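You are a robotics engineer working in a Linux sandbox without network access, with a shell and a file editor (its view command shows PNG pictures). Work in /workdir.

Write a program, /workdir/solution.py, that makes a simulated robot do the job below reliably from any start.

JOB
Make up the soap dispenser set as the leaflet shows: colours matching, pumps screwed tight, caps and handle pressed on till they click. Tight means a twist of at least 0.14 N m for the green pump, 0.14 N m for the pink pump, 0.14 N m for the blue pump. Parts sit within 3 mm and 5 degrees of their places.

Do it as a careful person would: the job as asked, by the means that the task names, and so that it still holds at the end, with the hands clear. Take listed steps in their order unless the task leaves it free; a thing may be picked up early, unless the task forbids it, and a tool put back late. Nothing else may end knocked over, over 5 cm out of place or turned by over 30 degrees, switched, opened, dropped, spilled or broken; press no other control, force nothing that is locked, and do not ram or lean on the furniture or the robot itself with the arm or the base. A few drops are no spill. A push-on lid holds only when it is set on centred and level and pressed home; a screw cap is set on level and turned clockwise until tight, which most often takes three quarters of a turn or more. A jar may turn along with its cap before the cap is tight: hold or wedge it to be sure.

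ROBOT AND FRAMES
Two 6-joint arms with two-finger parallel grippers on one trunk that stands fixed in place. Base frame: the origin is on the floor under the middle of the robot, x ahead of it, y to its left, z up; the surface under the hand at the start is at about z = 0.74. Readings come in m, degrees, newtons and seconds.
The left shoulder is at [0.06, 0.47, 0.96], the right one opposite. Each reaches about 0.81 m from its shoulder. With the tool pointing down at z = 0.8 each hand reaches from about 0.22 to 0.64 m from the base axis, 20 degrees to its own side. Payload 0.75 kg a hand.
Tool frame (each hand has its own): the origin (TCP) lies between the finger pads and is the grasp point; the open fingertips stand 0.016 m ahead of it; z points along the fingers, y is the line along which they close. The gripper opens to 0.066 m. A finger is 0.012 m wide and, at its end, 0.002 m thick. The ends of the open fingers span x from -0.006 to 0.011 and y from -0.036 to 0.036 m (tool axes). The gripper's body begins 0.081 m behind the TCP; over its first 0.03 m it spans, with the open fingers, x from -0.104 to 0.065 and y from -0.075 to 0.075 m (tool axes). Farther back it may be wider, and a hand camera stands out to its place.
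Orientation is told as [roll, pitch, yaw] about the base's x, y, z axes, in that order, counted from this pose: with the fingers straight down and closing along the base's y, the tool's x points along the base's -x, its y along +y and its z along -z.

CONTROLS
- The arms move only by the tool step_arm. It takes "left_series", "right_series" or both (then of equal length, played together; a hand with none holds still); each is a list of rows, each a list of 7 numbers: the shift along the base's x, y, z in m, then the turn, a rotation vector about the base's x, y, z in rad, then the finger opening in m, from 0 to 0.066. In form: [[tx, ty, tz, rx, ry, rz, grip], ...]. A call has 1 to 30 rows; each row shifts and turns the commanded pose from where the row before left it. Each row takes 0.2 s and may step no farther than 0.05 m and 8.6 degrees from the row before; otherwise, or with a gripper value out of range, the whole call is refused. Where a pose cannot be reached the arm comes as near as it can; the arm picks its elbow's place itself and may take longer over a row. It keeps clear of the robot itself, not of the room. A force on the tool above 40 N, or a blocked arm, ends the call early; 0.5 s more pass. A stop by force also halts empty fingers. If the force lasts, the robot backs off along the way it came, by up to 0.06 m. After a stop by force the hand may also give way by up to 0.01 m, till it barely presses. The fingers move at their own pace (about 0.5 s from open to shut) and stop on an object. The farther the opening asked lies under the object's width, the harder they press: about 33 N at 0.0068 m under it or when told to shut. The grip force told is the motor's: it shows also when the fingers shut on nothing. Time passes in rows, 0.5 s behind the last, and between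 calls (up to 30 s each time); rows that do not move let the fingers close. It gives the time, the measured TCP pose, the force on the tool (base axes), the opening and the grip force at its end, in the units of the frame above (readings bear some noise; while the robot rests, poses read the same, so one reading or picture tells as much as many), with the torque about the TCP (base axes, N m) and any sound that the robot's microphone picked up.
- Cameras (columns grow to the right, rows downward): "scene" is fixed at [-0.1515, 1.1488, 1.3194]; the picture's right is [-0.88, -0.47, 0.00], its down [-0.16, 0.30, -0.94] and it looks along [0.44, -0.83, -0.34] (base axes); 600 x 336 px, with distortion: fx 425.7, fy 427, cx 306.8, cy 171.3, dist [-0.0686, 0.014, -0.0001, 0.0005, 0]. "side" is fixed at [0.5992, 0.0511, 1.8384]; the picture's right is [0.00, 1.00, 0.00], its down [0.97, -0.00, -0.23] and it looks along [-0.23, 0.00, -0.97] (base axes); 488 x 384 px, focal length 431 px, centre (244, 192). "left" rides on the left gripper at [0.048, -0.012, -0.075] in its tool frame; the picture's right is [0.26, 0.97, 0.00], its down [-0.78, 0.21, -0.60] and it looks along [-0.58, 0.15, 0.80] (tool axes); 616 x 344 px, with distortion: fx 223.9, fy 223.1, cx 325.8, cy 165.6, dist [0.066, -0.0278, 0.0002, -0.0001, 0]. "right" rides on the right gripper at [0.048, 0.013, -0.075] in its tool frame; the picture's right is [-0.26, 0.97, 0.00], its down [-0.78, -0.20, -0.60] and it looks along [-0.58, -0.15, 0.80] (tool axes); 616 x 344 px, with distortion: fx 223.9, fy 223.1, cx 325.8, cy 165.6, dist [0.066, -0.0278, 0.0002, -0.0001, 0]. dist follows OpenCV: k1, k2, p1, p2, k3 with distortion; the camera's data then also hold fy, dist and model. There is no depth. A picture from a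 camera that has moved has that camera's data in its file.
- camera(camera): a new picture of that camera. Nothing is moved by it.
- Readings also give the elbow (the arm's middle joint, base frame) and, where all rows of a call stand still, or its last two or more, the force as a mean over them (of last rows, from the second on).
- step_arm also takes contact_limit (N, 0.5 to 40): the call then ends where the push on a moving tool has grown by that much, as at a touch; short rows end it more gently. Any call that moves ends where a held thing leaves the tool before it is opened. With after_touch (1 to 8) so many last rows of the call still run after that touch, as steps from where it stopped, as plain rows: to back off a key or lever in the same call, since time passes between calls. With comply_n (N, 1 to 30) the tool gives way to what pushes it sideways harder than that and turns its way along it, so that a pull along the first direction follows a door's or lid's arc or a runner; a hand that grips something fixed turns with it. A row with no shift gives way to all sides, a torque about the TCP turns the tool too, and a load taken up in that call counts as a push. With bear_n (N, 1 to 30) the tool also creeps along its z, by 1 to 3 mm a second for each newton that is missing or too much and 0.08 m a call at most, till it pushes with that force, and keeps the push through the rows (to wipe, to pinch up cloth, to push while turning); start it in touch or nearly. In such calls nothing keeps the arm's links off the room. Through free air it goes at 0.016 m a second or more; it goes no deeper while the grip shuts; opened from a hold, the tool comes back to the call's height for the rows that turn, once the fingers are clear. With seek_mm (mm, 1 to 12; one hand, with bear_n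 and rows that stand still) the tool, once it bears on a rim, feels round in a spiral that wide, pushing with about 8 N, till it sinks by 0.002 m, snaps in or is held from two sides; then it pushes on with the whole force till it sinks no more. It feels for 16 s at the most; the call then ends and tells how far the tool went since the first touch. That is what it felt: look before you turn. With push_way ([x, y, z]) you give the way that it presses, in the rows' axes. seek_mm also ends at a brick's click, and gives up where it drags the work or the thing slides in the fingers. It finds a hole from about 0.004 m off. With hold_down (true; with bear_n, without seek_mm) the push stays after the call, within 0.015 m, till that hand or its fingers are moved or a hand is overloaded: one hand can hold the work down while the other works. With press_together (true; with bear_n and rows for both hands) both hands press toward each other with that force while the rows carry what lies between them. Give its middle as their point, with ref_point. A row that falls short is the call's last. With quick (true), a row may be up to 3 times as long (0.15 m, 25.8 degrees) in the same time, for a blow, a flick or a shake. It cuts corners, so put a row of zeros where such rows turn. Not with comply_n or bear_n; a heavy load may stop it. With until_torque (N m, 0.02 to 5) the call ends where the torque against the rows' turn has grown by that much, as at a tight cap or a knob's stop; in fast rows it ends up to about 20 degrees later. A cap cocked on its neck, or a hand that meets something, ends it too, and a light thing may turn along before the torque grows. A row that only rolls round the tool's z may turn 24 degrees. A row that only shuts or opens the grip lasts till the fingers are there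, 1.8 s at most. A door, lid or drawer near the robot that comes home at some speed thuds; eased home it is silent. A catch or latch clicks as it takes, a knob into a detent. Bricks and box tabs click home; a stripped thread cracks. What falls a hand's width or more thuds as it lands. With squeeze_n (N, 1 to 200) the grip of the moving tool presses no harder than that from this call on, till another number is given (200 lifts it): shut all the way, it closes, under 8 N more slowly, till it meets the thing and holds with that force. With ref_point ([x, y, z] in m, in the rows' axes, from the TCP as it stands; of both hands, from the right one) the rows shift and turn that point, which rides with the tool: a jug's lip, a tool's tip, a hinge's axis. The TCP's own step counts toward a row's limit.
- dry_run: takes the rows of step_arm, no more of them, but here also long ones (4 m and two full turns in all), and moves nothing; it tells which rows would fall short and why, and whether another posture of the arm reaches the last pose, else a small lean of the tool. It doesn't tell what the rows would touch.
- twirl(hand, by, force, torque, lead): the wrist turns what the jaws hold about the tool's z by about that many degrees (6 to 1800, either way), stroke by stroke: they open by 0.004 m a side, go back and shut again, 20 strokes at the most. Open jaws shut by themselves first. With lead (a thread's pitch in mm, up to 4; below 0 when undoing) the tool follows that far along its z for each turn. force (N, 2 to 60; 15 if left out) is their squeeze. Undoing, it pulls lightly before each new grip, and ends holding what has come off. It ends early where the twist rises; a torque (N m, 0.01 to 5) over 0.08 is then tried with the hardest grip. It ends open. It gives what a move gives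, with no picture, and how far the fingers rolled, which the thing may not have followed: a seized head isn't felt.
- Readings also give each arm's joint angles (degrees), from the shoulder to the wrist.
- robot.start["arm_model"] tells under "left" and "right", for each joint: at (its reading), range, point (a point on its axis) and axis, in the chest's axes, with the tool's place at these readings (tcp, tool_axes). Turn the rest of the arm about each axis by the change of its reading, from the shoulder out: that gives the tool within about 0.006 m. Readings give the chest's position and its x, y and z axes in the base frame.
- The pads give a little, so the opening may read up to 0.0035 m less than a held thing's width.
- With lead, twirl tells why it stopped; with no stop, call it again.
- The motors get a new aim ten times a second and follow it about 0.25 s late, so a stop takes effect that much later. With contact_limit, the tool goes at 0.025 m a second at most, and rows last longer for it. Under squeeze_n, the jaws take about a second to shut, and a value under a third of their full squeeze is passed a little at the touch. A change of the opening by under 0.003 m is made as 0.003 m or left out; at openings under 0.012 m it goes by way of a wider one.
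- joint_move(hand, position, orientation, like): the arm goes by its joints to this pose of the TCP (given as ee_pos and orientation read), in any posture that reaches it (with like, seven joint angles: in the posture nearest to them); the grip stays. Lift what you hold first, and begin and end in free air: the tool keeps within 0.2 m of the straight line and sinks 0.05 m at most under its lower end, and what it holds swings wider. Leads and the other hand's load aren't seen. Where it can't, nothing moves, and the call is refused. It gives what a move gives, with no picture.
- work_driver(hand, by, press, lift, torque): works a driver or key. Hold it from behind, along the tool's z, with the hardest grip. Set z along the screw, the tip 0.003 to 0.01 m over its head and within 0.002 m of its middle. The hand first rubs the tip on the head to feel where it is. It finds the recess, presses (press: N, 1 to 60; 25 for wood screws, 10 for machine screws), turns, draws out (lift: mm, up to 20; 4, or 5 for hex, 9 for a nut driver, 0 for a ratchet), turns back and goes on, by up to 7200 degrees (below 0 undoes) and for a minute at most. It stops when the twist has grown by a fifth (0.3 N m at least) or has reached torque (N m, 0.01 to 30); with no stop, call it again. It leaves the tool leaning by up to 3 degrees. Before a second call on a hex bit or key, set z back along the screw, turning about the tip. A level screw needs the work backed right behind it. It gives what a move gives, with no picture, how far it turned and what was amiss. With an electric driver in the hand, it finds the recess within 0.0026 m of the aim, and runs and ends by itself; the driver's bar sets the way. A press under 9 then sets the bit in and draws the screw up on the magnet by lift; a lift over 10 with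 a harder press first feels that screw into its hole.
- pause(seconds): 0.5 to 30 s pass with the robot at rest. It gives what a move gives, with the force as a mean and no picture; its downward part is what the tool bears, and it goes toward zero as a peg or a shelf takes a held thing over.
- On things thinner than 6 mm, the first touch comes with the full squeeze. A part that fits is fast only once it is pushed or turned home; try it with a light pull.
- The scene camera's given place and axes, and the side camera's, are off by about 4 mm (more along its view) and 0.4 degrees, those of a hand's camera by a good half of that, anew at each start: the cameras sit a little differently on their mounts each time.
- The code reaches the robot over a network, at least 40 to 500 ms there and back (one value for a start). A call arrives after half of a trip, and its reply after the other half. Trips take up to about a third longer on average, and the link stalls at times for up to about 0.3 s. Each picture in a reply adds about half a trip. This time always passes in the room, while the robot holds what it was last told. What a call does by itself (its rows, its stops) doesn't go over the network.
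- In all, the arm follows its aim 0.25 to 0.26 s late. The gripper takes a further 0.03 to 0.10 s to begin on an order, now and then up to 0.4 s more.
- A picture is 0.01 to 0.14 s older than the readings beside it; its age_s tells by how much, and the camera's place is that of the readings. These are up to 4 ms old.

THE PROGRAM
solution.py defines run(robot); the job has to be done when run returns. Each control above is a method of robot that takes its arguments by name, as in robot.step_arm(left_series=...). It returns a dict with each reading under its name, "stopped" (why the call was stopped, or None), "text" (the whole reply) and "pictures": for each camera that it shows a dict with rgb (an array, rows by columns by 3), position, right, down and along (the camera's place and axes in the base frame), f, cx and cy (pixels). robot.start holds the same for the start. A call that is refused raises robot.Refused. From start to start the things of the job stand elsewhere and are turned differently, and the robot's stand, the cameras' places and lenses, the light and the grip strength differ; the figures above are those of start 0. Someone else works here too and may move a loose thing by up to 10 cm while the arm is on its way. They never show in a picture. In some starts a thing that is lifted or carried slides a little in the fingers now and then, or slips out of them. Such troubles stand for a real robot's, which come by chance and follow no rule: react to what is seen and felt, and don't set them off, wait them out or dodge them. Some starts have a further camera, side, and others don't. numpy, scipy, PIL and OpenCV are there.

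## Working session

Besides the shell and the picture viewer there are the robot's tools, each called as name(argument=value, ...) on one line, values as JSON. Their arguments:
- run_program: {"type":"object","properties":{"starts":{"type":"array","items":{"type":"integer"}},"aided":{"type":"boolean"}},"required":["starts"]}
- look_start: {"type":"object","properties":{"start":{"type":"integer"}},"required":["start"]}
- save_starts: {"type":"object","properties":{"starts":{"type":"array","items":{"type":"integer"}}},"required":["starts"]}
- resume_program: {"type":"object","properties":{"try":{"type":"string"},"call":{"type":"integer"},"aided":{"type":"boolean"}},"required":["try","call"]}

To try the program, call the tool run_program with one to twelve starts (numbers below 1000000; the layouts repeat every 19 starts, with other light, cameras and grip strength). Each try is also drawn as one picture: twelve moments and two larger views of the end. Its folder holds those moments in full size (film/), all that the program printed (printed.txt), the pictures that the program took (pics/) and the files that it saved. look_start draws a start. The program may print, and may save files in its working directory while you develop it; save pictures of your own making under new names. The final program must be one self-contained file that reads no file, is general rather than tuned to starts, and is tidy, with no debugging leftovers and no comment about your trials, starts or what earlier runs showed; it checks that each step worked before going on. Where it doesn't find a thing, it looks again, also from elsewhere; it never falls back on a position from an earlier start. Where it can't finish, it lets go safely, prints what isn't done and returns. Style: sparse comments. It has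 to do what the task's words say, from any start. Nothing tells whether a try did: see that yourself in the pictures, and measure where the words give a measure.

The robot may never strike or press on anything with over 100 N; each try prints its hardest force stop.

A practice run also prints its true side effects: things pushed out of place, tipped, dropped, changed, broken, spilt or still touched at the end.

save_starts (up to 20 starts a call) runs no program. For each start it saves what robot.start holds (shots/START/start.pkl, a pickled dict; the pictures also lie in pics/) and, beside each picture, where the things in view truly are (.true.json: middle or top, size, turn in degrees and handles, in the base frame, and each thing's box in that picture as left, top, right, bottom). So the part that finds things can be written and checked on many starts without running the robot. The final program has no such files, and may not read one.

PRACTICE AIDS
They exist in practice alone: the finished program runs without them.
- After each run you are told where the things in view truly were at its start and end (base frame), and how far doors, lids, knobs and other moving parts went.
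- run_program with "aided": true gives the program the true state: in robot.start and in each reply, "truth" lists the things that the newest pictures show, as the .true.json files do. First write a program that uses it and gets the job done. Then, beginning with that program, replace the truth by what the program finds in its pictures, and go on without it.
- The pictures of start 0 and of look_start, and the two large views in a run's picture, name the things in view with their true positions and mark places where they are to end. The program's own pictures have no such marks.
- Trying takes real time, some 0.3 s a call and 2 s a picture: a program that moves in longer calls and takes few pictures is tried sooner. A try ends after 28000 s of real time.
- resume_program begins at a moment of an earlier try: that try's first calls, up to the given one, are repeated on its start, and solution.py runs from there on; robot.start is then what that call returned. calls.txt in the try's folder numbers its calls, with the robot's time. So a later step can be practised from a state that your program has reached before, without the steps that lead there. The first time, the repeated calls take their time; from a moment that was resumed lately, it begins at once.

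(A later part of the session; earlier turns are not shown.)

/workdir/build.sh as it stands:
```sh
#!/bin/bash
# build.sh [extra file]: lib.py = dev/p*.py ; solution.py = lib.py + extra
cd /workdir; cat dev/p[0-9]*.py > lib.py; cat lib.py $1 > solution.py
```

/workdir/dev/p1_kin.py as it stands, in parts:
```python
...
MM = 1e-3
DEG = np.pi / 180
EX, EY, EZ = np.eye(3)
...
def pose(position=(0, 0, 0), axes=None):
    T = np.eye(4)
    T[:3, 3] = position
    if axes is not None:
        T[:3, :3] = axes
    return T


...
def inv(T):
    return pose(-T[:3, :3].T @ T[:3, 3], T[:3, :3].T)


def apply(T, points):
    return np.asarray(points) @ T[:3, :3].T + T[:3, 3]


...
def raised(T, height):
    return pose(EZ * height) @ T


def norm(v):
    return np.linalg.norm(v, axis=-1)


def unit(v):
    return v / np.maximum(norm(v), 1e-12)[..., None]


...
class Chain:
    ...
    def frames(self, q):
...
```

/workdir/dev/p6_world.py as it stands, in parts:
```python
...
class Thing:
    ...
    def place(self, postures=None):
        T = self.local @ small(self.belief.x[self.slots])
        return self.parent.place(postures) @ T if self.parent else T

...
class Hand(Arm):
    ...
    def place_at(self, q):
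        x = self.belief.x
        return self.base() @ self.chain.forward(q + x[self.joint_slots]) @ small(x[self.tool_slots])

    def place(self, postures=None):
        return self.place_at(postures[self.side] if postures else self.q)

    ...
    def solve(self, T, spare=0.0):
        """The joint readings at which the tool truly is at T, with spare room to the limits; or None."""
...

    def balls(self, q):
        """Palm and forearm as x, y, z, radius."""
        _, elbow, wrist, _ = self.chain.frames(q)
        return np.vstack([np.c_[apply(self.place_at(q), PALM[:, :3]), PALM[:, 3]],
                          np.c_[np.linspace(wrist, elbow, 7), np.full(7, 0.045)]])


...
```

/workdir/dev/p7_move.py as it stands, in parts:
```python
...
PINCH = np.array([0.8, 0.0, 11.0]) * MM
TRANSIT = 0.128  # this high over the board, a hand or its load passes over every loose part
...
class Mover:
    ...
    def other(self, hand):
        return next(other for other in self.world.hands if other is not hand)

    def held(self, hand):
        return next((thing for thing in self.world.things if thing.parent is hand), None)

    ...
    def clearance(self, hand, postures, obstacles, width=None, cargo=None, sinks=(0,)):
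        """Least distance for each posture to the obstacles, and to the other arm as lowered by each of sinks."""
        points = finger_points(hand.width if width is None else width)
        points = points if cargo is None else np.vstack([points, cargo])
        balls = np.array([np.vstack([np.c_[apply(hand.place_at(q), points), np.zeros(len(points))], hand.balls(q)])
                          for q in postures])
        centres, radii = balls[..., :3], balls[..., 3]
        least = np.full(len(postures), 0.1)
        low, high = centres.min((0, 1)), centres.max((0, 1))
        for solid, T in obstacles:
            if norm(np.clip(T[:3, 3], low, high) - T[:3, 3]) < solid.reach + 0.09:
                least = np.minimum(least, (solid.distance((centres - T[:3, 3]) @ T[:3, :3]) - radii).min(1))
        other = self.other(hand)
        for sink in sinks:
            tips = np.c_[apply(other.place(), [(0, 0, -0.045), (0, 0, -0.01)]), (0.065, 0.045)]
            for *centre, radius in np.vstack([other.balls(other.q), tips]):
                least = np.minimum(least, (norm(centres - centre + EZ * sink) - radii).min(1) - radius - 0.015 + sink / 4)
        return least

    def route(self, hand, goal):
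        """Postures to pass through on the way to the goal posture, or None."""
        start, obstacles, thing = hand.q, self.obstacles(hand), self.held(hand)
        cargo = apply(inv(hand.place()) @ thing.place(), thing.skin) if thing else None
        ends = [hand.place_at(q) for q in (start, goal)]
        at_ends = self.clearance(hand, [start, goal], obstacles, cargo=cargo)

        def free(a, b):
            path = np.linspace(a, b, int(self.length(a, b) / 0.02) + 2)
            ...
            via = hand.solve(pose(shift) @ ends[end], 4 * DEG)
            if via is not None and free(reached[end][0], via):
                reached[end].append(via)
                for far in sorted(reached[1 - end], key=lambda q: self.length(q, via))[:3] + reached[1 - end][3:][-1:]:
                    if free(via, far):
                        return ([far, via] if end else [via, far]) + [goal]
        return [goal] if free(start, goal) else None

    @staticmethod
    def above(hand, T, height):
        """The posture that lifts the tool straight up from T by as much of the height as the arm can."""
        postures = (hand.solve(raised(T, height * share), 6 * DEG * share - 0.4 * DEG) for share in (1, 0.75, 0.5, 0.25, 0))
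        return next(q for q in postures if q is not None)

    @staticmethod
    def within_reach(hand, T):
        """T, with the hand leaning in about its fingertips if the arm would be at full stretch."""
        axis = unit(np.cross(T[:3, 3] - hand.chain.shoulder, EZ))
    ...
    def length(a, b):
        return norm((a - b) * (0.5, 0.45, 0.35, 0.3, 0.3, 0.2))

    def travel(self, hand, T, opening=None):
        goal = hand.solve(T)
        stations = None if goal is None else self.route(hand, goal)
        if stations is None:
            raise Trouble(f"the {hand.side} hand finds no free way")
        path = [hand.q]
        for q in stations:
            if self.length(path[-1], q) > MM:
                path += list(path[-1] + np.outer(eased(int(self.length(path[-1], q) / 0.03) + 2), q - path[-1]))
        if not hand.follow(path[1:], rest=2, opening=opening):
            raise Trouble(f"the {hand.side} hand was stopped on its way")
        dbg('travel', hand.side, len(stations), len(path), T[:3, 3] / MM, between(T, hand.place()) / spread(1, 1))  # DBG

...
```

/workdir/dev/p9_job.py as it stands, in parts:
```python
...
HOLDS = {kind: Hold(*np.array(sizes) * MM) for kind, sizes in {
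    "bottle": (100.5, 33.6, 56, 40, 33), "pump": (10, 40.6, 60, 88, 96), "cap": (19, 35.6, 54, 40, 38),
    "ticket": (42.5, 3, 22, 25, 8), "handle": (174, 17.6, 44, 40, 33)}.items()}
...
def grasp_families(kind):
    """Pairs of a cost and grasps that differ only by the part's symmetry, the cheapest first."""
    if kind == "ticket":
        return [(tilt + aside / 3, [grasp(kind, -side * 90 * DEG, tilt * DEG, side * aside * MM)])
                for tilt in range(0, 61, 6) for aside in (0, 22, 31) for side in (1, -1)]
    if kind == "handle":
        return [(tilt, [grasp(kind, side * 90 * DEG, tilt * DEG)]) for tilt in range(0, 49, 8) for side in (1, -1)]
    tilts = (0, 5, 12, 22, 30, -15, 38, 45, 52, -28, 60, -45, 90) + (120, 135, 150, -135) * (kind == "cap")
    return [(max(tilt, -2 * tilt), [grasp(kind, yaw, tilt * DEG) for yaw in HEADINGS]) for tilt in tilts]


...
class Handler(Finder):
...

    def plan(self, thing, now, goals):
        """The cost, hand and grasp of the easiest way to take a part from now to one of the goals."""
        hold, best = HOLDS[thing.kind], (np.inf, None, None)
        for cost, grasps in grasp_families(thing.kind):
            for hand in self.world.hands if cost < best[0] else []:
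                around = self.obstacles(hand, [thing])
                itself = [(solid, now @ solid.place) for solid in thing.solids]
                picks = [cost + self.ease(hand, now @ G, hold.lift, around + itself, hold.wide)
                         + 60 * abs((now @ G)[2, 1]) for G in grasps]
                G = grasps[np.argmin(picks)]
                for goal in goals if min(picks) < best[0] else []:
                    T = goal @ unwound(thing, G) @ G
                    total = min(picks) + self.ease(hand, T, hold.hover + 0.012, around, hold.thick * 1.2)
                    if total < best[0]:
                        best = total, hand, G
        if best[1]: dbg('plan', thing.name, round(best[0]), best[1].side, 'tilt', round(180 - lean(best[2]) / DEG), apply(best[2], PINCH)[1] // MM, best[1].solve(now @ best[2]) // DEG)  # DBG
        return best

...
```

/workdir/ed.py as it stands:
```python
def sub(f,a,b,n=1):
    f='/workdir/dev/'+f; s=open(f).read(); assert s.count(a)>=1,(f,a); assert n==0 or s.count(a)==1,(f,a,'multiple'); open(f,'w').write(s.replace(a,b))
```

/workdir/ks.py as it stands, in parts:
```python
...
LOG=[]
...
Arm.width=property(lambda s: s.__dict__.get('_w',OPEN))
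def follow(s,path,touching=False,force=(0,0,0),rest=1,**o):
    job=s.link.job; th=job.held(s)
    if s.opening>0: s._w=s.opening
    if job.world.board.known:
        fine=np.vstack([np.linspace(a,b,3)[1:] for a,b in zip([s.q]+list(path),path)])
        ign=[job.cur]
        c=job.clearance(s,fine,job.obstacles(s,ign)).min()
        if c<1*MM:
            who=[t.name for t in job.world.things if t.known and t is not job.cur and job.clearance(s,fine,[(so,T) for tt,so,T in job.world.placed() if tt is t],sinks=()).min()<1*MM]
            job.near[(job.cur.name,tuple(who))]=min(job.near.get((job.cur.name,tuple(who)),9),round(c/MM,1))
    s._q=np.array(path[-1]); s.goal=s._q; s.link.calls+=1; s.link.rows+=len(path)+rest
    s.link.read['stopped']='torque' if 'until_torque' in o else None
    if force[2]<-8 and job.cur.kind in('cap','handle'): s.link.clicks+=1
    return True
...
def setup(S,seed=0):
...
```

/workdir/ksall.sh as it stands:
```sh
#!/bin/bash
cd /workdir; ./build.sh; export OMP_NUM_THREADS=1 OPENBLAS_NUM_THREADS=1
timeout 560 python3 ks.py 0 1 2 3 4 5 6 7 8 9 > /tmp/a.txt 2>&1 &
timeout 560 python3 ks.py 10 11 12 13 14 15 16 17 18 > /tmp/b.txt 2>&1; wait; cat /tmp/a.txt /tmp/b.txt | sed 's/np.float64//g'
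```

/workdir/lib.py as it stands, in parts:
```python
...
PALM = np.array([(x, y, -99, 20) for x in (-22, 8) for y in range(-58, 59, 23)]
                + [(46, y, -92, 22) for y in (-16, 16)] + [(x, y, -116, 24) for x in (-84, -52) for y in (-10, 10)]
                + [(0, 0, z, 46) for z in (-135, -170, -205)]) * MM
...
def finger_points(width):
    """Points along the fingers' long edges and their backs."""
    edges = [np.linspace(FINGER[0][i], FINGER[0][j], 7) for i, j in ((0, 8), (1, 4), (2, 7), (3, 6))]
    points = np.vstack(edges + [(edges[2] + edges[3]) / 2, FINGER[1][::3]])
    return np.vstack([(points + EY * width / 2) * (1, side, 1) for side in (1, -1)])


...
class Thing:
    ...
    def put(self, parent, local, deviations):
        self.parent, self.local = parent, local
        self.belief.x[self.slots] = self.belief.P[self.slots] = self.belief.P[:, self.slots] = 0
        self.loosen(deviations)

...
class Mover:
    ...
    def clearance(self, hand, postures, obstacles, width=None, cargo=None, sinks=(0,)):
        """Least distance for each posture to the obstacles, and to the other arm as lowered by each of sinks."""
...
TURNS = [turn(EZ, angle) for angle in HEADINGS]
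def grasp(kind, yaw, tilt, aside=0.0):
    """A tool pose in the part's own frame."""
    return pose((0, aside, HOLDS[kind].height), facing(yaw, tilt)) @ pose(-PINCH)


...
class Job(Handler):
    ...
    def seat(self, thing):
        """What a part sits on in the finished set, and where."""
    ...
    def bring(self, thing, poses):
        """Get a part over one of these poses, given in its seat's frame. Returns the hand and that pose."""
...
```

```bash
cd /workdir && python3 - <<'EOF'
s=open('/workdir/ks.py').read()
s=s.replace("rest=1,**o):\n","rest=1,opening=None,**o):\n    path=list(path) or [s.q]\n")
s=s.replace("    s._q=np.array(path[-1]);","    if opening: s.opening=s._w=opening\n    s._q=np.array(path[-1]);")
s=s.replace("            job.near[(job","            who+=[s.side[0]]+[sys._getframe(k).f_code.co_name for k in (1,2)]\n            job.near[(job")
open('/workdir/ks.py','w').write(s)
EOF
./ksall.sh
```

```text
0 [0.36 0.08] b:4l0 b:4l0 b:6l0 p:96r45 p:67r22 p:44r12 c:59r38 c:37r22 c:44r5 t:27l0 h:6l0 | calls 334 rows 2829 pics 55 cpu 24 {('green pump', ('green bottle', 'r', 'line', 'lower')): (0.7), ('green pump', ('green bottle', 'r', 'relax', 'release')): (0.7), ('blue cap', ('r', 'correct', 'settle')): (-6.0), ('blue cap', ('r', 'line', 'lower')): (-8.2), ('blue cap', ('r', 'push', 'press')): (-8.2), ('blue cap', ('r', 'relax', 'release')): (-8.2), ('blue cap', ('r', 'line', 'withdraw')): (-7.4), ('ticket', ('r', 'travel', 'park')): (-0.8)}
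1 [ 0.36 -0.07] b:31l22 b:30l22 b:48l30 p:34r5 p:18r0 p:18r0 c:13r5 c:3r0 c:6r0 t:58r6 h:41l24 | calls 334 rows 2917 pics 55 cpu 25 {('blue pump', ('r', 'line', 'settle')): (0.5), ('blue pump', ('r', 'correct', 'settle')): (0.6), ('blue pump', ('r', 'line', 'withdraw')): (0.5), ('ticket', ('blue cap', 'r', 'line', 'lower')): (0.6)}
2 [ 0.31 -0.02] b:4l0 b:10l5 b:26l12 p:36r5 p:19r0 p:18r0 c:16r5 c:9r5 c:4r0 t:40r12 h:18l8 | calls 335 rows 2903 pics 55 cpu 32 {('pink pump', ('r', 'line', 'settle')): (1.0), ('pink pump', ('r', 'correct', 'settle')): (1.0), ('pink pump', ('r', 'line', 'withdraw')): (0.9), ('green cap', ('r', 'correct', 'settle')): (-1.5), ('green cap', ('r', 'line', 'lower')): (-7.8), ('green cap', ('r', 'push', 'press')): (-7.7), ('green cap', ('r', 'relax', 'release')): (-7.7), ('green cap', ('r', 'line', 'withdraw')): (-7.8), ('ticket', ('r', 'correct', 'settle')): (-1.7), ('ticket', ('r', 'line', 'lower')): (0.6), ('ticket', ('r', 'line', 'fit_ticket')): (-7.0)}
3 [ 0.31 -0.07] b:42l5 b:23l12 b:40l30 p:21r0 p:19r0 p:19r0 c:5r0 c:3r0 c:6r0 t:25r0 h:33l24 | calls 333 rows 2882 pics 55 cpu 24 
4 [0.31 0.08] b:37l22 b:4l0 b:4l0 p:83r30 p:62r22 p:32r5 c:67r30 c:36r22 c:12r5 t:16l0 h:5l0 | calls 334 rows 2854 pics 55 cpu 25 {('blue cap', ('r', 'correct', 'settle')): (-3.2), ('blue cap', ('r', 'line', 'lower')): (-9.5), ('blue cap', ('r', 'push', 'press')): (-9.5), ('blue cap', ('r', 'relax', 'release')): (-9.5), ('blue cap', ('r', 'line', 'withdraw')): (-9.2), ('ticket', ('r', 'travel', 'park')): (-2.2)}
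5 [ 0.31 -0.12] b:4r0 b:42l22 b:61l38 p:18r0 p:18r0 p:18r0 c:32r12 c:3r0 c:3r0 t:16r0 h:45l32 | calls 333 rows 2907 pics 55 cpu 25 
6 [ 0.41 -0.12] b:34l22 FAIL pink bottle the left hand finds no free way b:160l90x7{'the left hand finds no free way'} b:92l52 p:29r5 p:18r0 p:18r0 c:16r5 c:6r0 c:5r0 t:78r12 h:67l48 | calls 322 rows 2687 pics 51 cpu 73 {('blue bottle', ('pink bottle', 'l', 'line', 'lower')): (0.9), ('blue bottle', ('pink bottle', 'l', 'relax', 'release')): (0.9), ('ticket', ('blue cap', 'r', 'line', 'lower')): (-1.9)}
7 [ 0.41 -0.07] b:24l12 b:67l38 b:63l38 p:45r12 p:24r0 p:18r0 c:22r12 c:8r0 c:8r0 t:93r48 h:53l32 | calls 332 rows 2843 pics 55 cpu 28 
8 [0.36 0.03] b:34r22x4 b:23l12 b:18l12 p:71r22 p:48r12 p:26r0 c:47r22 c:25r12 c:7r0 t:44l12 h:13l0 | calls 349 rows 3126 pics 58 cpu 26 
9 [ 0.41 -0.02] b:10l5 FAIL pink bottle the left hand finds no free way b:162l90x7{'the left hand finds no free way'} b:40l22 p:66r22 p:44r12 p:23r0 c:37r22 c:64r30 c:4r0 t:99r48 h:37l24 | calls 322 rows 2685 pics 51 cpu 67 
10 [ 0.31 -0.02] b:4l0 b:9l0 b:25l12 p:43r12 p:20r0 p:18r0 c:22r12 c:3r0 c:3r0 t:39l12 h:18l8 | calls 335 rows 2933 pics 55 cpu 33 
11 [ 0.31 -0.02] b:4l0 b:9l0 b:25l12 p:43r12 p:21r0 p:19r0 c:23r5 c:4r0 c:10r0 t:39l12 h:18l8 | calls 333 rows 2790 pics 55 cpu 32 {('pink pump', ('r', 'line', 'settle')): (-1.0), ('pink pump', ('r', 'correct', 'settle')): (-1.0), ('pink pump', ('r', 'line', 'lower')): (-1.0), ('pink pump', ('r', 'line', 'withdraw')): (-1.1), ('green cap', ('r', 'correct', 'settle')): (-10.5), ('green cap', ('r', 'line', 'lower')): (-12.7), ('green cap', ('r', 'push', 'press')): (-12.7), ('green cap', ('r', 'relax', 'release')): (-12.7), ('green cap', ('r', 'line', 'withdraw')): (-12.4), ('pink cap', ('r', 'travel', 'visit')): (-5.4)}
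12 [ 0.41 -0.02] b:9l5 b:24l12 b:39l22 p:66r22 p:45r12 p:24r0 c:36r22 c:23r12 c:32r5 t:99r48 h:38l24 | calls 333 rows 2834 pics 55 cpu 22 
13 [0.31 0.08] b:5l0 b:4l0 b:11l0 p:81r30 p:61r22 p:31r5 c:54r30 c:38r12 c:11r5 t:16l0 h:5l0 | calls 334 rows 2877 pics 55 cpu 26 
14 [0.36 0.03] b:5l0 b:5l0 b:25l12{'the left hand finds no free way'} p:72r22 p:48r12 p:26r0 c:41r22 c:28r12 c:7r0 t:40l12 h:12l0 | calls 335 rows 2866 pics 55 cpu 30 
15 [ 0.31 -0.07] b:8l0 b:43l22 b:43l30 p:21r0 p:19r0 p:19r0 c:3r0 c:3r0 c:4r0 t:24r0 h:33l24 | calls 333 rows 2837 pics 55 cpu 23 
16 [ 0.31 -0.07] b:7l0 b:22l12 b:41l22 p:21r0 p:18r0 p:19r0 c:3r0 c:24r12 c:17r5 t:26r0 h:32l16 | calls 333 rows 2919 pics 55 cpu 25 {('blue cap', ('r', 'line', 'lower')): (-1.8), ('blue cap', ('r', 'push', 'press')): (-1.8), ('blue cap', ('r', 'relax', 'release')): (-1.8), ('blue cap', ('r', 'line', 'withdraw')): (-1.4)}
17 [0.41 0.08] b:4l0 b:4l0 b:13l5 p:99r52 p:79r30 p:62r22 c:68r38 c:61r30 c:32r22 t:58l6 h:10l0 | calls 335 rows 2927 pics 55 cpu 33 {('green pump', ('green bottle', 'r', 'line', 'lower')): (0.7), ('green pump', ('green bottle', 'r', 'relax', 'release')): (0.7), ('ticket', ('green cap', 'l', 'line', 'lower')): (0.4)}
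18 [0.36 0.03] b:27l12 b:4l0 b:18l12 p:71r22 p:47r12 p:25r0 c:45r22 c:42r12 c:9r0 t:42l12 h:13l0 | calls 334 rows 2818 pics 55 cpu 25 {('blue cap', ('r', 'correct', 'settle')): (-2.8), ('blue cap', ('r', 'line', 'lower')): (-7.6), ('blue cap', ('r', 'push', 'press')): (-7.6), ('blue cap', ('r', 'relax', 'release')): (-7.6), ('blue cap', ('r', 'line', 'withdraw')): (-7.0), ('ticket', ('r', 'travel', 'park')): (-1.4)}
```

```bash
cd /workdir && grep -n -A4 "gripped green cap" /tmp/ks_11.txt; python3 - <<'EOF'
from ks import *
w,job=setup(11)
for t in w.things[4:10]: t.put(*job.seat(t),np.zeros(6))
job.cur=th=w.caps['green']
oc=job.clearance
hand,goal=job.bring(th,TURNS)
L=w.hands[0]
print(LOG[-2:], job.clearance(L,[L.q],[],sinks=(0,)),job.clearance(L,[L.q],[],sinks=(0.05,)),job.clearance(hand,[hand.q],[]), hand.q/DEG, L.q/DEG)
EOF
```

```text
207:gripped green cap 0.0346 0.1 [ 0.04 -0.02  0.08 -0.02  0.02 -0.  ]
208-travel right 3 21 [310.03  37.86 944.61] [ 0.  0. -0. -0. -0.  0.]
209-travel left 1 23 [290.45 172.02 989.28] [-0.  0. -0.  0.  0. -0.]
210-   settle [ -2.    1.2 -13.    0.    0.   -0. ]
211-   settle [-0.1 -0.  -2.6  0.7 -0.3 -0. ]
['travel right 3 19 [309.87  37.93 944.61] [ 0. -0.  0. -0.  0. -0.]', 'travel left 1 26 [256.42 162.4  989.28] [-0. -0. -0.  0.  0. -0.]'] [0.04] [0.05] [0.01] [64.25 45.56 40.98  0.92 88.51 35.57] [-56.95 -19.71 133.24  -2.54  23.63   7.28]
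```

```bash
cd /workdir && python3 - <<'EOF'
from ed import sub
sub('p7_move.py','''        for sink in sinks:
            tips = np.c_[apply(other.place(), [(0, 0, -0.045), (0, 0, -0.01)]), (0.065, 0.045)]
            for *centre, radius in np.vstack([other.balls(other.q), tips]):
                least = np.minimum(least, (norm(centres - centre + EZ * sink) - radii).min(1) - radius - 0.015 + sink / 4)''','''        for sink in sinks:
            others = other.balls(other.q, finger_points(other.width)[::3])
            gaps = norm(centres[:, :, None] - others[:, :3] + EZ * sink) - radii[..., None] - others[:, 3]
            least = np.minimum(least, gaps.min((1, 2)) - 0.02)''')
sub('p7_move.py','''        balls = np.array([np.vstack([np.c_[apply(hand.place_at(q), points), np.zeros(len(points))], hand.balls(q)])
                          for q in postures])
''','''        balls = np.array([hand.balls(q, points) for q in postures])
''')
sub('p6_world.py','''    def balls(self, q):
        """Palm and forearm as x, y, z, radius."""
        _, elbow, wrist, _ = self.chain.frames(q)
        return np.vstack([np.c_[apply(self.place_at(q), PALM[:, :3]), PALM[:, 3]],
''','''    def balls(self, q, points=np.zeros((0, 3))):
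        """Palm, forearm and further points in tool axes as x, y, z, radius."""
        _, elbow, wrist, _ = self.chain.frames(q)
        return np.vstack([np.c_[apply(self.place_at(q), np.r_[PALM[:, :3], points]), np.pad(PALM[:, 3], (0, len(points)))],
''')
s=open('dev/p7_move.py').read()
a=s.index('    def route(self'); b=s.index('    @staticmethod\n    def within_reach')
s=s[:a]+'''    def route(self, hand, goal, wary):
        """Postures to pass through on the way to the goal, or None. The gap kept grows by wary with the way gone."""
        start, obstacles, thing = hand.q, self.obstacles(hand), self.held(hand)
        cargo = apply(inv(hand.place()) @ thing.place(), thing.skin) if thing else PINCH[None]
        ends = [hand.place_at(q) for q in (start, goal)]
        at_ends = self.clearance(hand, [start, goal], obstacles, cargo=cargo)

        def free(*stations):
            path = np.vstack([np.linspace(a, b, int(self.length(a, b) / 0.015) + 2) for a, b in zip(stations, stations[1:])])
            need = np.min([room - 2 * MM + wary * self.length(path, q) for room, q in zip(at_ends, (start, goal))], 0)
            return (self.clearance(hand, path, obstacles, cargo=cargo) > np.minimum(need, 0.004 + 0.18 * wary)).all()

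        vias = []
        if self.world.board.known and norm((ends[0] - ends[1])[:2, 3]) > 0.04:
            lowest = [apply(T, cargo)[:, 2].min() - self.world.board.place()[2, 3] for T in ends]
            vias = [self.above(hand, T, TRANSIT - low) for T, low in zip(ends, lowest) if low < TRANSIT - 0.01]
            vias = [q for q in vias if q is not None]
        if free(start, *vias, goal):
            return vias + [goal]
        trees = [[[start]], [[goal]]]
        for attempt in range(300):
            end, size = attempt % 2, self.random.uniform(0.2, min(0.4 + attempt / 25, 1.5))
            branch = trees[end][self.random.integers(len(trees[end])) * (attempt > 40)]
            T = hand.place_at(branch[-1])
            ways = np.array([EZ, -T[:3, 2], unit((hand.chain.shoulder - T[:3, 3]) * (1, 1, 0)) / 2])
            shift = 0.2 * self.random.dirichlet((0.7, 0.5, 0.5)) @ ways + self.random.normal(0, 0.035 * size, 3) * (1, 1, 0)
            via = hand.solve(pose(size * shift) @ T, 3 * DEG)
            if via is not None and free(branch[-1], via):
                trees[end].append(branch + [via])
                for far in sorted(trees[1 - end], key=lambda far: self.length(far[-1], via))[:2] + trees[1 - end][2:][-1:]:
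                    if free(via, far[-1]):
                        return (branch + [via] + far[::-1])[::1 - 2 * end][1:]
        return None

    @staticmethod
    def above(hand, T, height):
        """The posture that lifts the tool straight up from T by as much of the height as the arm can."""
        postures = (hand.solve(raised(T, height * share), 6 * DEG * share) for share in (1, 0.75, 0.5, 0.25))
        return next((q for q in postures if q is not None), None)

'''+s[b:]
open('dev/p7_move.py','w').write(s)
sub('p7_move.py','''self.route(hand, goal)
''','''self.route(hand, goal, 0.1) or self.route(hand, goal, 0.02)
''')
sub('p9_job.py','''60, -45, 90)''','''60, -45, 75, 90)''')
sub('p9_job.py','''                G = grasps[np.argmin(picks)]
''','''                for index in np.argsort(picks):
                    if picks[index] >= best[0] or self.way_out(hand, now @ grasps[index], around, thing, now):
                        break
                    picks[index] = np.inf
                G = grasps[np.argmin(picks)]
''')
sub('p9_job.py','''    def plan(self, thing, now, goals):''','''    def way_out(self, hand, T, obstacles, thing, now):
        """Whether the hand can leave T with the part upward, or back along its fingers."""
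        hold, cargo = HOLDS[thing.kind], apply(inv(T) @ now, thing.skin)
        for way in (EZ, unit(EZ - T[:3, 2]), -T[:3, 2]):
            postures = [hand.solve(pose(EZ * hold.lift + way * far)) if False else hand.solve(pose(EZ * hold.lift + way * far) @ T) for far in np.arange(1, 9) * 0.015]
            postures = [q for q in postures if q is not None]
            if len(postures) > 2 and self.clearance(hand, postures, obstacles, hold.wide, cargo, ()).min() > 7 * MM:
                return True
        return False

    def plan(self, thing, now, goals):'''.replace("hand.solve(pose(EZ * hold.lift + way * far)) if False else ",""))
EOF
./ksall.sh
```

```text
0 [0.36 0.08] b:4l0 b:4l0 b:6l0 p:96r45 p:67r22 p:44r12 c:59r38 c:37r22 c:44r5 t:27l0 h:6l0 | calls 334 rows 2807 pics 55 cpu 30 {('green pump', ('green bottle', 'r', 'line', 'lower')): (0.7), ('green pump', ('green bottle', 'r', 'relax', 'release')): (0.7)}
1 [ 0.36 -0.07] b:31l22 b:30l22 b:48l30 p:34r5 p:18r0 p:18r0 c:13r5 c:3r0 c:6r0 t:58r6 h:41l24 | calls 332 rows 2888 pics 55 cpu 39 {('ticket', ('blue cap', 'r', 'line', 'lower')): (0.6)}
2 [ 0.31 -0.02] b:4l0 b:10l5 b:26l12 p:36r5 p:19r0 p:18r0 c:16r5 c:9r5 c:4r0 t:40r12 h:18l8 | calls 334 rows 3000 pics 55 cpu 52 
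3 [ 0.31 -0.07] b:42l12 b:23l12 b:40l30 p:21r0 p:19r0 p:19r0 c:5r0 c:3r0 c:6r0 t:25r0 h:33l24 | calls 332 rows 2904 pics 55 cpu 32 
4 [0.31 0.08] b:37l22 b:4l0 b:4l0 p:83r30 p:62r22 p:32r5 c:67r30 c:36r22 c:12r5 t:16l0 h:5l0 | calls 334 rows 2845 pics 55 cpu 27 
5 [ 0.31 -0.12] b:4r0 b:42l22 b:61l38 p:18r0 p:18r0 p:18r0 c:32r12 c:3r0 c:3r0 t:16r0 h:45l32 | calls 332 rows 2944 pics 55 cpu 50 
6 [ 0.41 -0.12] b:34l22 FAIL pink bottle no hand can bring the pink bottle to its place b:92l52 p:29r5 p:18r0 p:18r0 c:16r5 c:6r0 c:5r0 t:78r12 h:67l48 | calls 315 rows 2602 pics 51 cpu 90 {('blue bottle', ('pink bottle', 'l', 'line', 'lower')): (0.9), ('blue bottle', ('pink bottle', 'l', 'relax', 'release')): (0.9), ('ticket', ('blue cap', 'r', 'line', 'lower')): (-1.9)}
7 [ 0.41 -0.07] b:24l12 b:67l38 b:63l38 p:45r12 p:24r0 p:18r0 c:22r12 c:8r0 c:8r0 t:93r48 h:53l32 | calls 331 rows 2781 pics 55 cpu 24 
8 [0.36 0.03] b:34r22x4 b:23l12 b:18l12 p:71r22 p:48r12 p:26r0 c:47r22 c:25r12 c:7r0 t:44l12 h:13l0 | calls 349 rows 3225 pics 58 cpu 33 
9 [ 0.41 -0.02] b:10l5 FAIL pink bottle no hand can bring the pink bottle to its place b:40l22 p:66r22 p:44r12 p:23r0 c:37r22 c:64r30 c:4r0 t:99r48 h:37l24 | calls 316 rows 2747 pics 51 cpu 123 
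10 [ 0.31 -0.02] b:4l0 b:9l0 b:25l12 p:43r12 p:20r0 p:18r0 c:22r12 c:3r0 c:3r0 t:39l12 h:18l8 | calls 333 rows 2942 pics 55 cpu 62 
11 [ 0.31 -0.02] b:4l0 b:9l0 b:25l12 p:43r12 p:21r0 p:19r0 c:23r5 c:4r0 c:10r0 t:39l12 h:18l8 | calls 332 rows 2910 pics 55 cpu 64 
12 [ 0.41 -0.02] b:9l5 b:24l12 b:39l22 p:66r22 p:45r12 p:24r0 c:36r22 c:23r12 c:32r5 t:99r48 h:38l24 | calls 332 rows 2843 pics 55 cpu 39 
13 [0.31 0.08] b:5l0 b:4l0 b:11l0 p:81r30 p:61r22 p:31r5 c:54r30 c:38r12 c:11r5 t:16l0 h:5l0 | calls 334 rows 2858 pics 55 cpu 29 
14 [0.36 0.03] b:5l0 b:5l0 b:25l12 p:72r22 p:48r12 p:26r0 c:41r22 c:28r12 c:7r0 t:40l12 h:12l0 | calls 334 rows 2918 pics 55 cpu 32 
15 [ 0.31 -0.07] b:8l0 b:43l22 b:43l30 p:21r0 p:19r0 p:19r0 c:3r0 c:3r0 c:4r0 t:24r0 h:33l24 | calls 333 rows 2915 pics 55 cpu 62 
16 [ 0.31 -0.07] b:7l0 b:22l12 b:41l22 p:21r0 p:18r0 p:19r0 c:3r0 c:24r12 c:17r5 t:26r0 h:32l16 | calls 332 rows 2968 pics 55 cpu 67 
17 [0.41 0.08] b:4l0 b:4l0 b:13l5 p:99r52 p:79r30 p:62r22 c:68r38 c:61r30 c:32r22 t:58l6 h:10l0 | calls 334 rows 2835 pics 55 cpu 35 {('green pump', ('green bottle', 'r', 'line', 'lower')): (0.7), ('green pump', ('green bottle', 'r', 'relax', 'release')): (0.7), ('ticket', ('green cap', 'l', 'line', 'lower')): (0.4)}
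18 [0.36 0.03] b:27l12 b:4l0 b:18l12 p:71r22 p:47r12 p:25r0 c:45r22 c:42r12 c:9r0 t:42l12 h:13l0 | calls 334 rows 2858 pics 55 cpu 30 
```

```bash
cd /workdir && cat > t20.py <<'EOF'
from ks import *
for S in (6,9):
    w,job=setup(S); th=w.bottles['pink']; w.bottles['green'].put(*job.seat(w.bottles['green']),np.zeros(6)); w.belief.x[:36]=0
    now=th.place()
    for h in w.hands:
        ob=job.obstacles(h,[th])
        for tilt in (-90,-75,-60,-45,-30,-15,12,22,30,45,60,75,90,100):
            o=[]
            for yaw in np.arange(-180,180,7.5):
                T=now@grasp('bottle',yaw*DEG,tilt*DEG); q=h.solve(T,2.5*DEG)
                if q is None: continue
                c=job.clearance(h,[q],ob,.05,sinks=())[0]/MM
                if c<3: continue
                cargo=apply(inv(T)@now,th.skin); e=[]
                for way in (EZ,-T[:3,2],unit(-T[:3,2]*(1,1,0)),EY,-EY):
                    ps=[h.solve(pose(EZ*.012+way*f)@T) for f in np.arange(0,10)*.015]; ps=[p for p in ps if p is not None]
                    e.append(f"{job.clearance(h,ps,ob,.05,cargo,()).min()/MM:.0f}/{len(ps)}" if ps else '-')
                o.append(f"y{yaw:.0f} c{c:.0f} q{(q[1:3]/DEG).round()} {' '.join(e)}")
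            if o: print(S,h.side,tilt,' | '.join(o[::max(1,len(o)//4)]))
EOF
python3 t20.py
```

```text
6 left 75 y-8 c7 q[56. 69.] -9/10 -2/10 -11/10 -3/10 -3/6 | y0 c5 q[60. 61.] -3/10 -2/10 -8/10 -0/10 1/4 | y8 c6 q[65. 51.] -1/10 -6/10 -8/10 -4/10 6/2
6 left 90 y-22 c4 q[58. 78.] -21/10 -2/10 -2/10 -15/7 -7/7 | y-8 c8 q[63. 68.] -1/10 -11/10 -11/10 2/10 3/4 | y0 c6 q[66. 60.] -7/10 -8/10 -8/10 -1/10 6/2
9 left -75 y98 c6 q[61. 59.] -13/10 -17/10 -17/10 -13/10 -40/10
9 left -60 y90 c6 q[63. 45.] 1/10 1/10 0/10 0/10 -4/7
9 left 75 y-82 c7 q[61. 59.] -13/10 -17/10 -17/10 -14/10 -40/10
9 left 90 y-8 c11 q[51. 97.] -11/10 12/10 12/10 -7/7 -5/10 | y0 c7 q[52. 93.] -8/10 7/10 7/10 -22/10 -18/10
9 left 100 y-8 c16 q[57. 93.] -20/10 -3/9 12/10 -5/6 -15/10 | y0 c4 q[58. 89.] -17/10 -3/10 4/10 -29/10 -25/10
```

```bash
cd /workdir && ./build.sh
```

```text
(no output)
```

run_program(starts=[0,3,8,12], aided=true)

```text
start 0: the program ran to its end; ended at 1259 s after 629 calls; force stops 0; side effects: none; picture: runs/025_start0/film.png
truly, at the start (base frame, m): green bottle middle [0.32, 0.263, 0.802], turned -115.0 degrees; pink bottle middle [0.45, 0.435, 0.802], turned 109.0 degrees; blue bottle middle [0.443, 0.292, 0.802], turned 110.0 degrees; price ticket middle [0.51, 0.1, 0.77], turned -90.0 degrees; green pump middle [0.47, -0.12, 0.823], turned -90.0 degrees; green cap middle [0.533, -0.325, 0.767], turned -88.0 degrees; pink pump middle [0.47, -0.195, 0.823], turned -90.0 degrees; pink cap middle [0.365, -0.062, 0.767], turned 178.0 degrees; blue pump middle [0.47, -0.27, 0.823], turned -90.0 degrees; blue cap middle [0.535, -0.109, 0.767], turned 144.0 degrees; carrying handle middle [0.505, 0.35, 0.843], turned -90.0 degrees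; bottle carrier middle [0.354, 0.08, 0.766], turned -90.0 degrees; pump board middle [0.435, 0.08, 0.788], turned -90.0 degrees
truly, at the end (base frame, m): green bottle middle [0.363, 0.135, 0.808], turned -88.0 degrees; pink bottle middle [0.362, 0.078, 0.808], turned -92.0 degrees; blue bottle middle [0.36, 0.02, 0.808], turned 0.0 degrees; price ticket middle [0.323, 0.078, 0.776], turned -91.0 degrees; green pump middle [0.363, 0.135, 0.834], turned -83.0 degrees; green cap middle [0.363, 0.135, 0.884], turned -134.0 degrees; pink pump middle [0.362, 0.078, 0.834], turned 146.0 degrees; pink cap middle [0.362, 0.078, 0.884], turned -176.0 degrees; blue pump middle [0.36, 0.02, 0.834], turned -173.0 degrees; blue cap middle [0.36, 0.02, 0.884], turned -152.0 degrees; carrying handle middle [0.361, 0.078, 0.85], turned -91.0 degrees
The set is made up.

start 3: the program crashed; ended at 1033 s after 548 calls; force stops 0; side effects: none; picture: runs/025_start3/film.png
truly, at the start (base frame, m): green bottle middle [0.483, 0.055, 0.802], turned -175.0 degrees; pink bottle middle [0.398, 0.294, 0.802], turned -130.0 degrees; blue bottle middle [0.389, 0.137, 0.802], turned 116.0 degrees; price ticket middle [0.46, -0.05, 0.77], turned -90.0 degrees; green pump middle [0.42, -0.27, 0.823], turned -90.0 degrees; green cap middle [0.463, -0.49, 0.767], turned 163.0 degrees; pink pump middle [0.42, -0.345, 0.823], turned -90.0 degrees; pink cap middle [0.438, -0.155, 0.767], turned 74.0 degrees; blue pump middle [0.42, -0.42, 0.823], turned -90.0 degrees; blue cap middle [0.387, -0.494, 0.767], turned 10.0 degrees; carrying handle middle [0.455, 0.2, 0.843], turned -90.0 degrees; bottle carrier middle [0.304, -0.07, 0.766], turned -90.0 degrees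; pump board middle [0.385, -0.07, 0.788], turned -90.0 degrees
truly, at the end (base frame, m): green bottle middle [0.316, -0.014, 0.808], turned -87.0 degrees; pink bottle middle [0.317, -0.072, 0.808], turned -89.0 degrees; blue bottle middle [0.318, -0.129, 0.808], turned -133.0 degrees; price ticket middle [0.27, -0.061, 0.767], turned -89.0 degrees; green pump middle [0.316, -0.014, 0.834], turned 75.0 degrees; green cap middle [0.316, -0.013, 0.884], turned -126.0 degrees; pink pump middle [0.317, -0.072, 0.834], turned 25.0 degrees; pink cap middle [0.317, -0.072, 0.884], turned 96.0 degrees; blue pump middle [0.318, -0.129, 0.834], turned 97.0 degrees; blue cap middle [0.318, -0.129, 0.884], turned 15.0 degrees; carrying handle middle [0.455, 0.2, 0.843], turned -90.0 degrees; bottle carrier middle [0.311, -0.072, 0.766], turned -89.0 degrees; pump board middle [0.385, -0.07, 0.788], turned -90.0 degrees
Traceback (most recent call last):
  File "solution.py", line 1833, in run
    job.persist(*steps[0])
    ~~~~~~~~~~~^^^^^^^^^^^
  File "solution.py", line 1800, in persist
    return step(thing)
  File "solution.py", line 1773, in fit_ticket
    hand, goal = self.bring(ticket, SLANTS)
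                 ~~~~~~~~~~^^^^^^^^^^^^^^^^
  File "solution.py", line 1554, in bring
    hand = thing.parent if thing.parent in self.world.hands else self.pick(thing, goals)
                                                                 ~~~~~~~~~^^^^^^^^^^^^^^
  File "solution.py", line 1438, in pick
    self.find_missing()
    ~~~~~~~~~~~~~~~~~^^
  File "solution.py", line 1256, in find_missing
    self.scout(thing, self.shots, near)
    ~~~~~~~~~~^^^^^^^^^^^^^^^^^^^^^^^^^
  File "solution.py", line 1275, in scout
    if shots and (world.locate(thing, shots) or len(shots) > 2 and world.locate(thing, shots[-2:])):
                  ~~~~~~~~~~~~^^^^^^^^^^^^^^
  File "solution.py", line 953, in locate
    for T in self.search(thing, shots):
             ~~~~~~~~~~~^^^^^^^^^^^^^^
  File "solution.py", line 934, in search
    for rest, turns in RESTS[thing.kind]:
                       ~~~~~^^^^^^^^^^^^
KeyError: 'ticket'

start 8: the program ran to its end; ended at 1240 s after 634 calls; force stops 0; side effects: none; picture: runs/025_start8/film.png
truly, at the start (base frame, m): green bottle middle [0.306, 0.549, 0.765], turned -175.0 degrees; pink bottle middle [0.552, 0.141, 0.802], turned 50.0 degrees; blue bottle middle [0.395, 0.184, 0.802], turned -65.0 degrees; price ticket middle [0.51, 0.05, 0.77], turned -90.0 degrees; green pump middle [0.47, -0.17, 0.823], turned -90.0 degrees; green cap middle [0.532, -0.356, 0.767], turned -160.0 degrees; pink pump middle [0.47, -0.245, 0.823], turned -90.0 degrees; pink cap middle [0.363, -0.145, 0.767], turned 33.0 degrees; blue pump middle [0.47, -0.32, 0.823], turned -90.0 degrees; blue cap middle [0.42, -0.413, 0.767], turned -135.0 degrees; carrying handle middle [0.505, 0.3, 0.843], turned -90.0 degrees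; bottle carrier middle [0.354, 0.03, 0.766], turned -90.0 degrees; pump board middle [0.435, 0.03, 0.788], turned -90.0 degrees
truly, at the end (base frame, m): green bottle middle [0.365, 0.089, 0.808], turned -88.0 degrees; pink bottle middle [0.362, 0.031, 0.808], turned -92.0 degrees; blue bottle middle [0.36, -0.027, 0.808], turned -37.0 degrees; price ticket middle [0.51, 0.052, 0.77], turned -90.0 degrees; green pump middle [0.365, 0.089, 0.834], turned 60.0 degrees; green cap middle [0.365, 0.089, 0.884], turned 124.0 degrees; pink pump middle [0.362, 0.031, 0.834], turned -168.0 degrees; pink cap middle [0.363, 0.031, 0.884], turned 40.0 degrees; blue pump middle [0.36, -0.027, 0.834], turned -5.0 degrees; blue cap middle [0.36, -0.027, 0.884], turned -93.0 degrees; carrying handle middle [0.505, 0.3, 0.843], turned -90.0 degrees
Stopped: the ticket does not go in. Not done: ticket, handle.

start 12: the program ran to its end; ended at 1379 s after 663 calls; force stops 0; side effects: none; picture: runs/025_start12/film.png
truly, at the start (base frame, m): green bottle middle [0.356, 0.359, 0.802], turned 105.0 degrees; pink bottle middle [0.362, 0.189, 0.802], turned -135.0 degrees; blue bottle middle [0.446, 0.362, 0.802], turned 137.0 degrees; price ticket middle [0.56, 0.0, 0.77], turned -90.0 degrees; green pump middle [0.52, -0.22, 0.823], turned -90.0 degrees; green cap middle [0.384, -0.196, 0.767], turned -41.0 degrees; pink pump middle [0.52, -0.295, 0.823], turned -90.0 degrees; pink cap middle [0.445, -0.461, 0.767], turned 95.0 degrees; blue pump middle [0.52, -0.37, 0.823], turned -90.0 degrees; blue cap middle [0.612, -0.217, 0.767], turned -166.0 degrees; carrying handle middle [0.555, 0.25, 0.843], turned -90.0 degrees; bottle carrier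 middle [0.404, -0.02, 0.766], turned -90.0 degrees; pump board middle [0.485, -0.02, 0.788], turned -90.0 degrees
truly, at the end (base frame, m): green bottle middle [0.419, 0.043, 0.808], turned -88.0 degrees; pink bottle middle [0.416, -0.014, 0.808], turned -93.0 degrees; blue bottle middle [0.415, -0.071, 0.808], turned -95.0 degrees; price ticket middle [0.38, -0.013, 0.776], turned -92.0 degrees; green pump middle [0.419, 0.043, 0.834], turned 126.0 degrees; green cap middle [0.419, 0.043, 0.884], turned -31.0 degrees; pink pump middle [0.416, -0.014, 0.834], turned 13.0 degrees; pink cap middle [0.416, -0.014, 0.884], turned 157.0 degrees; blue pump middle [0.415, -0.071, 0.834], turned 142.0 degrees; blue cap middle [0.415, -0.071, 0.884], turned -152.0 degrees; carrying handle middle [0.417, -0.014, 0.85], turned -92.0 degrees
The set is made up.
```

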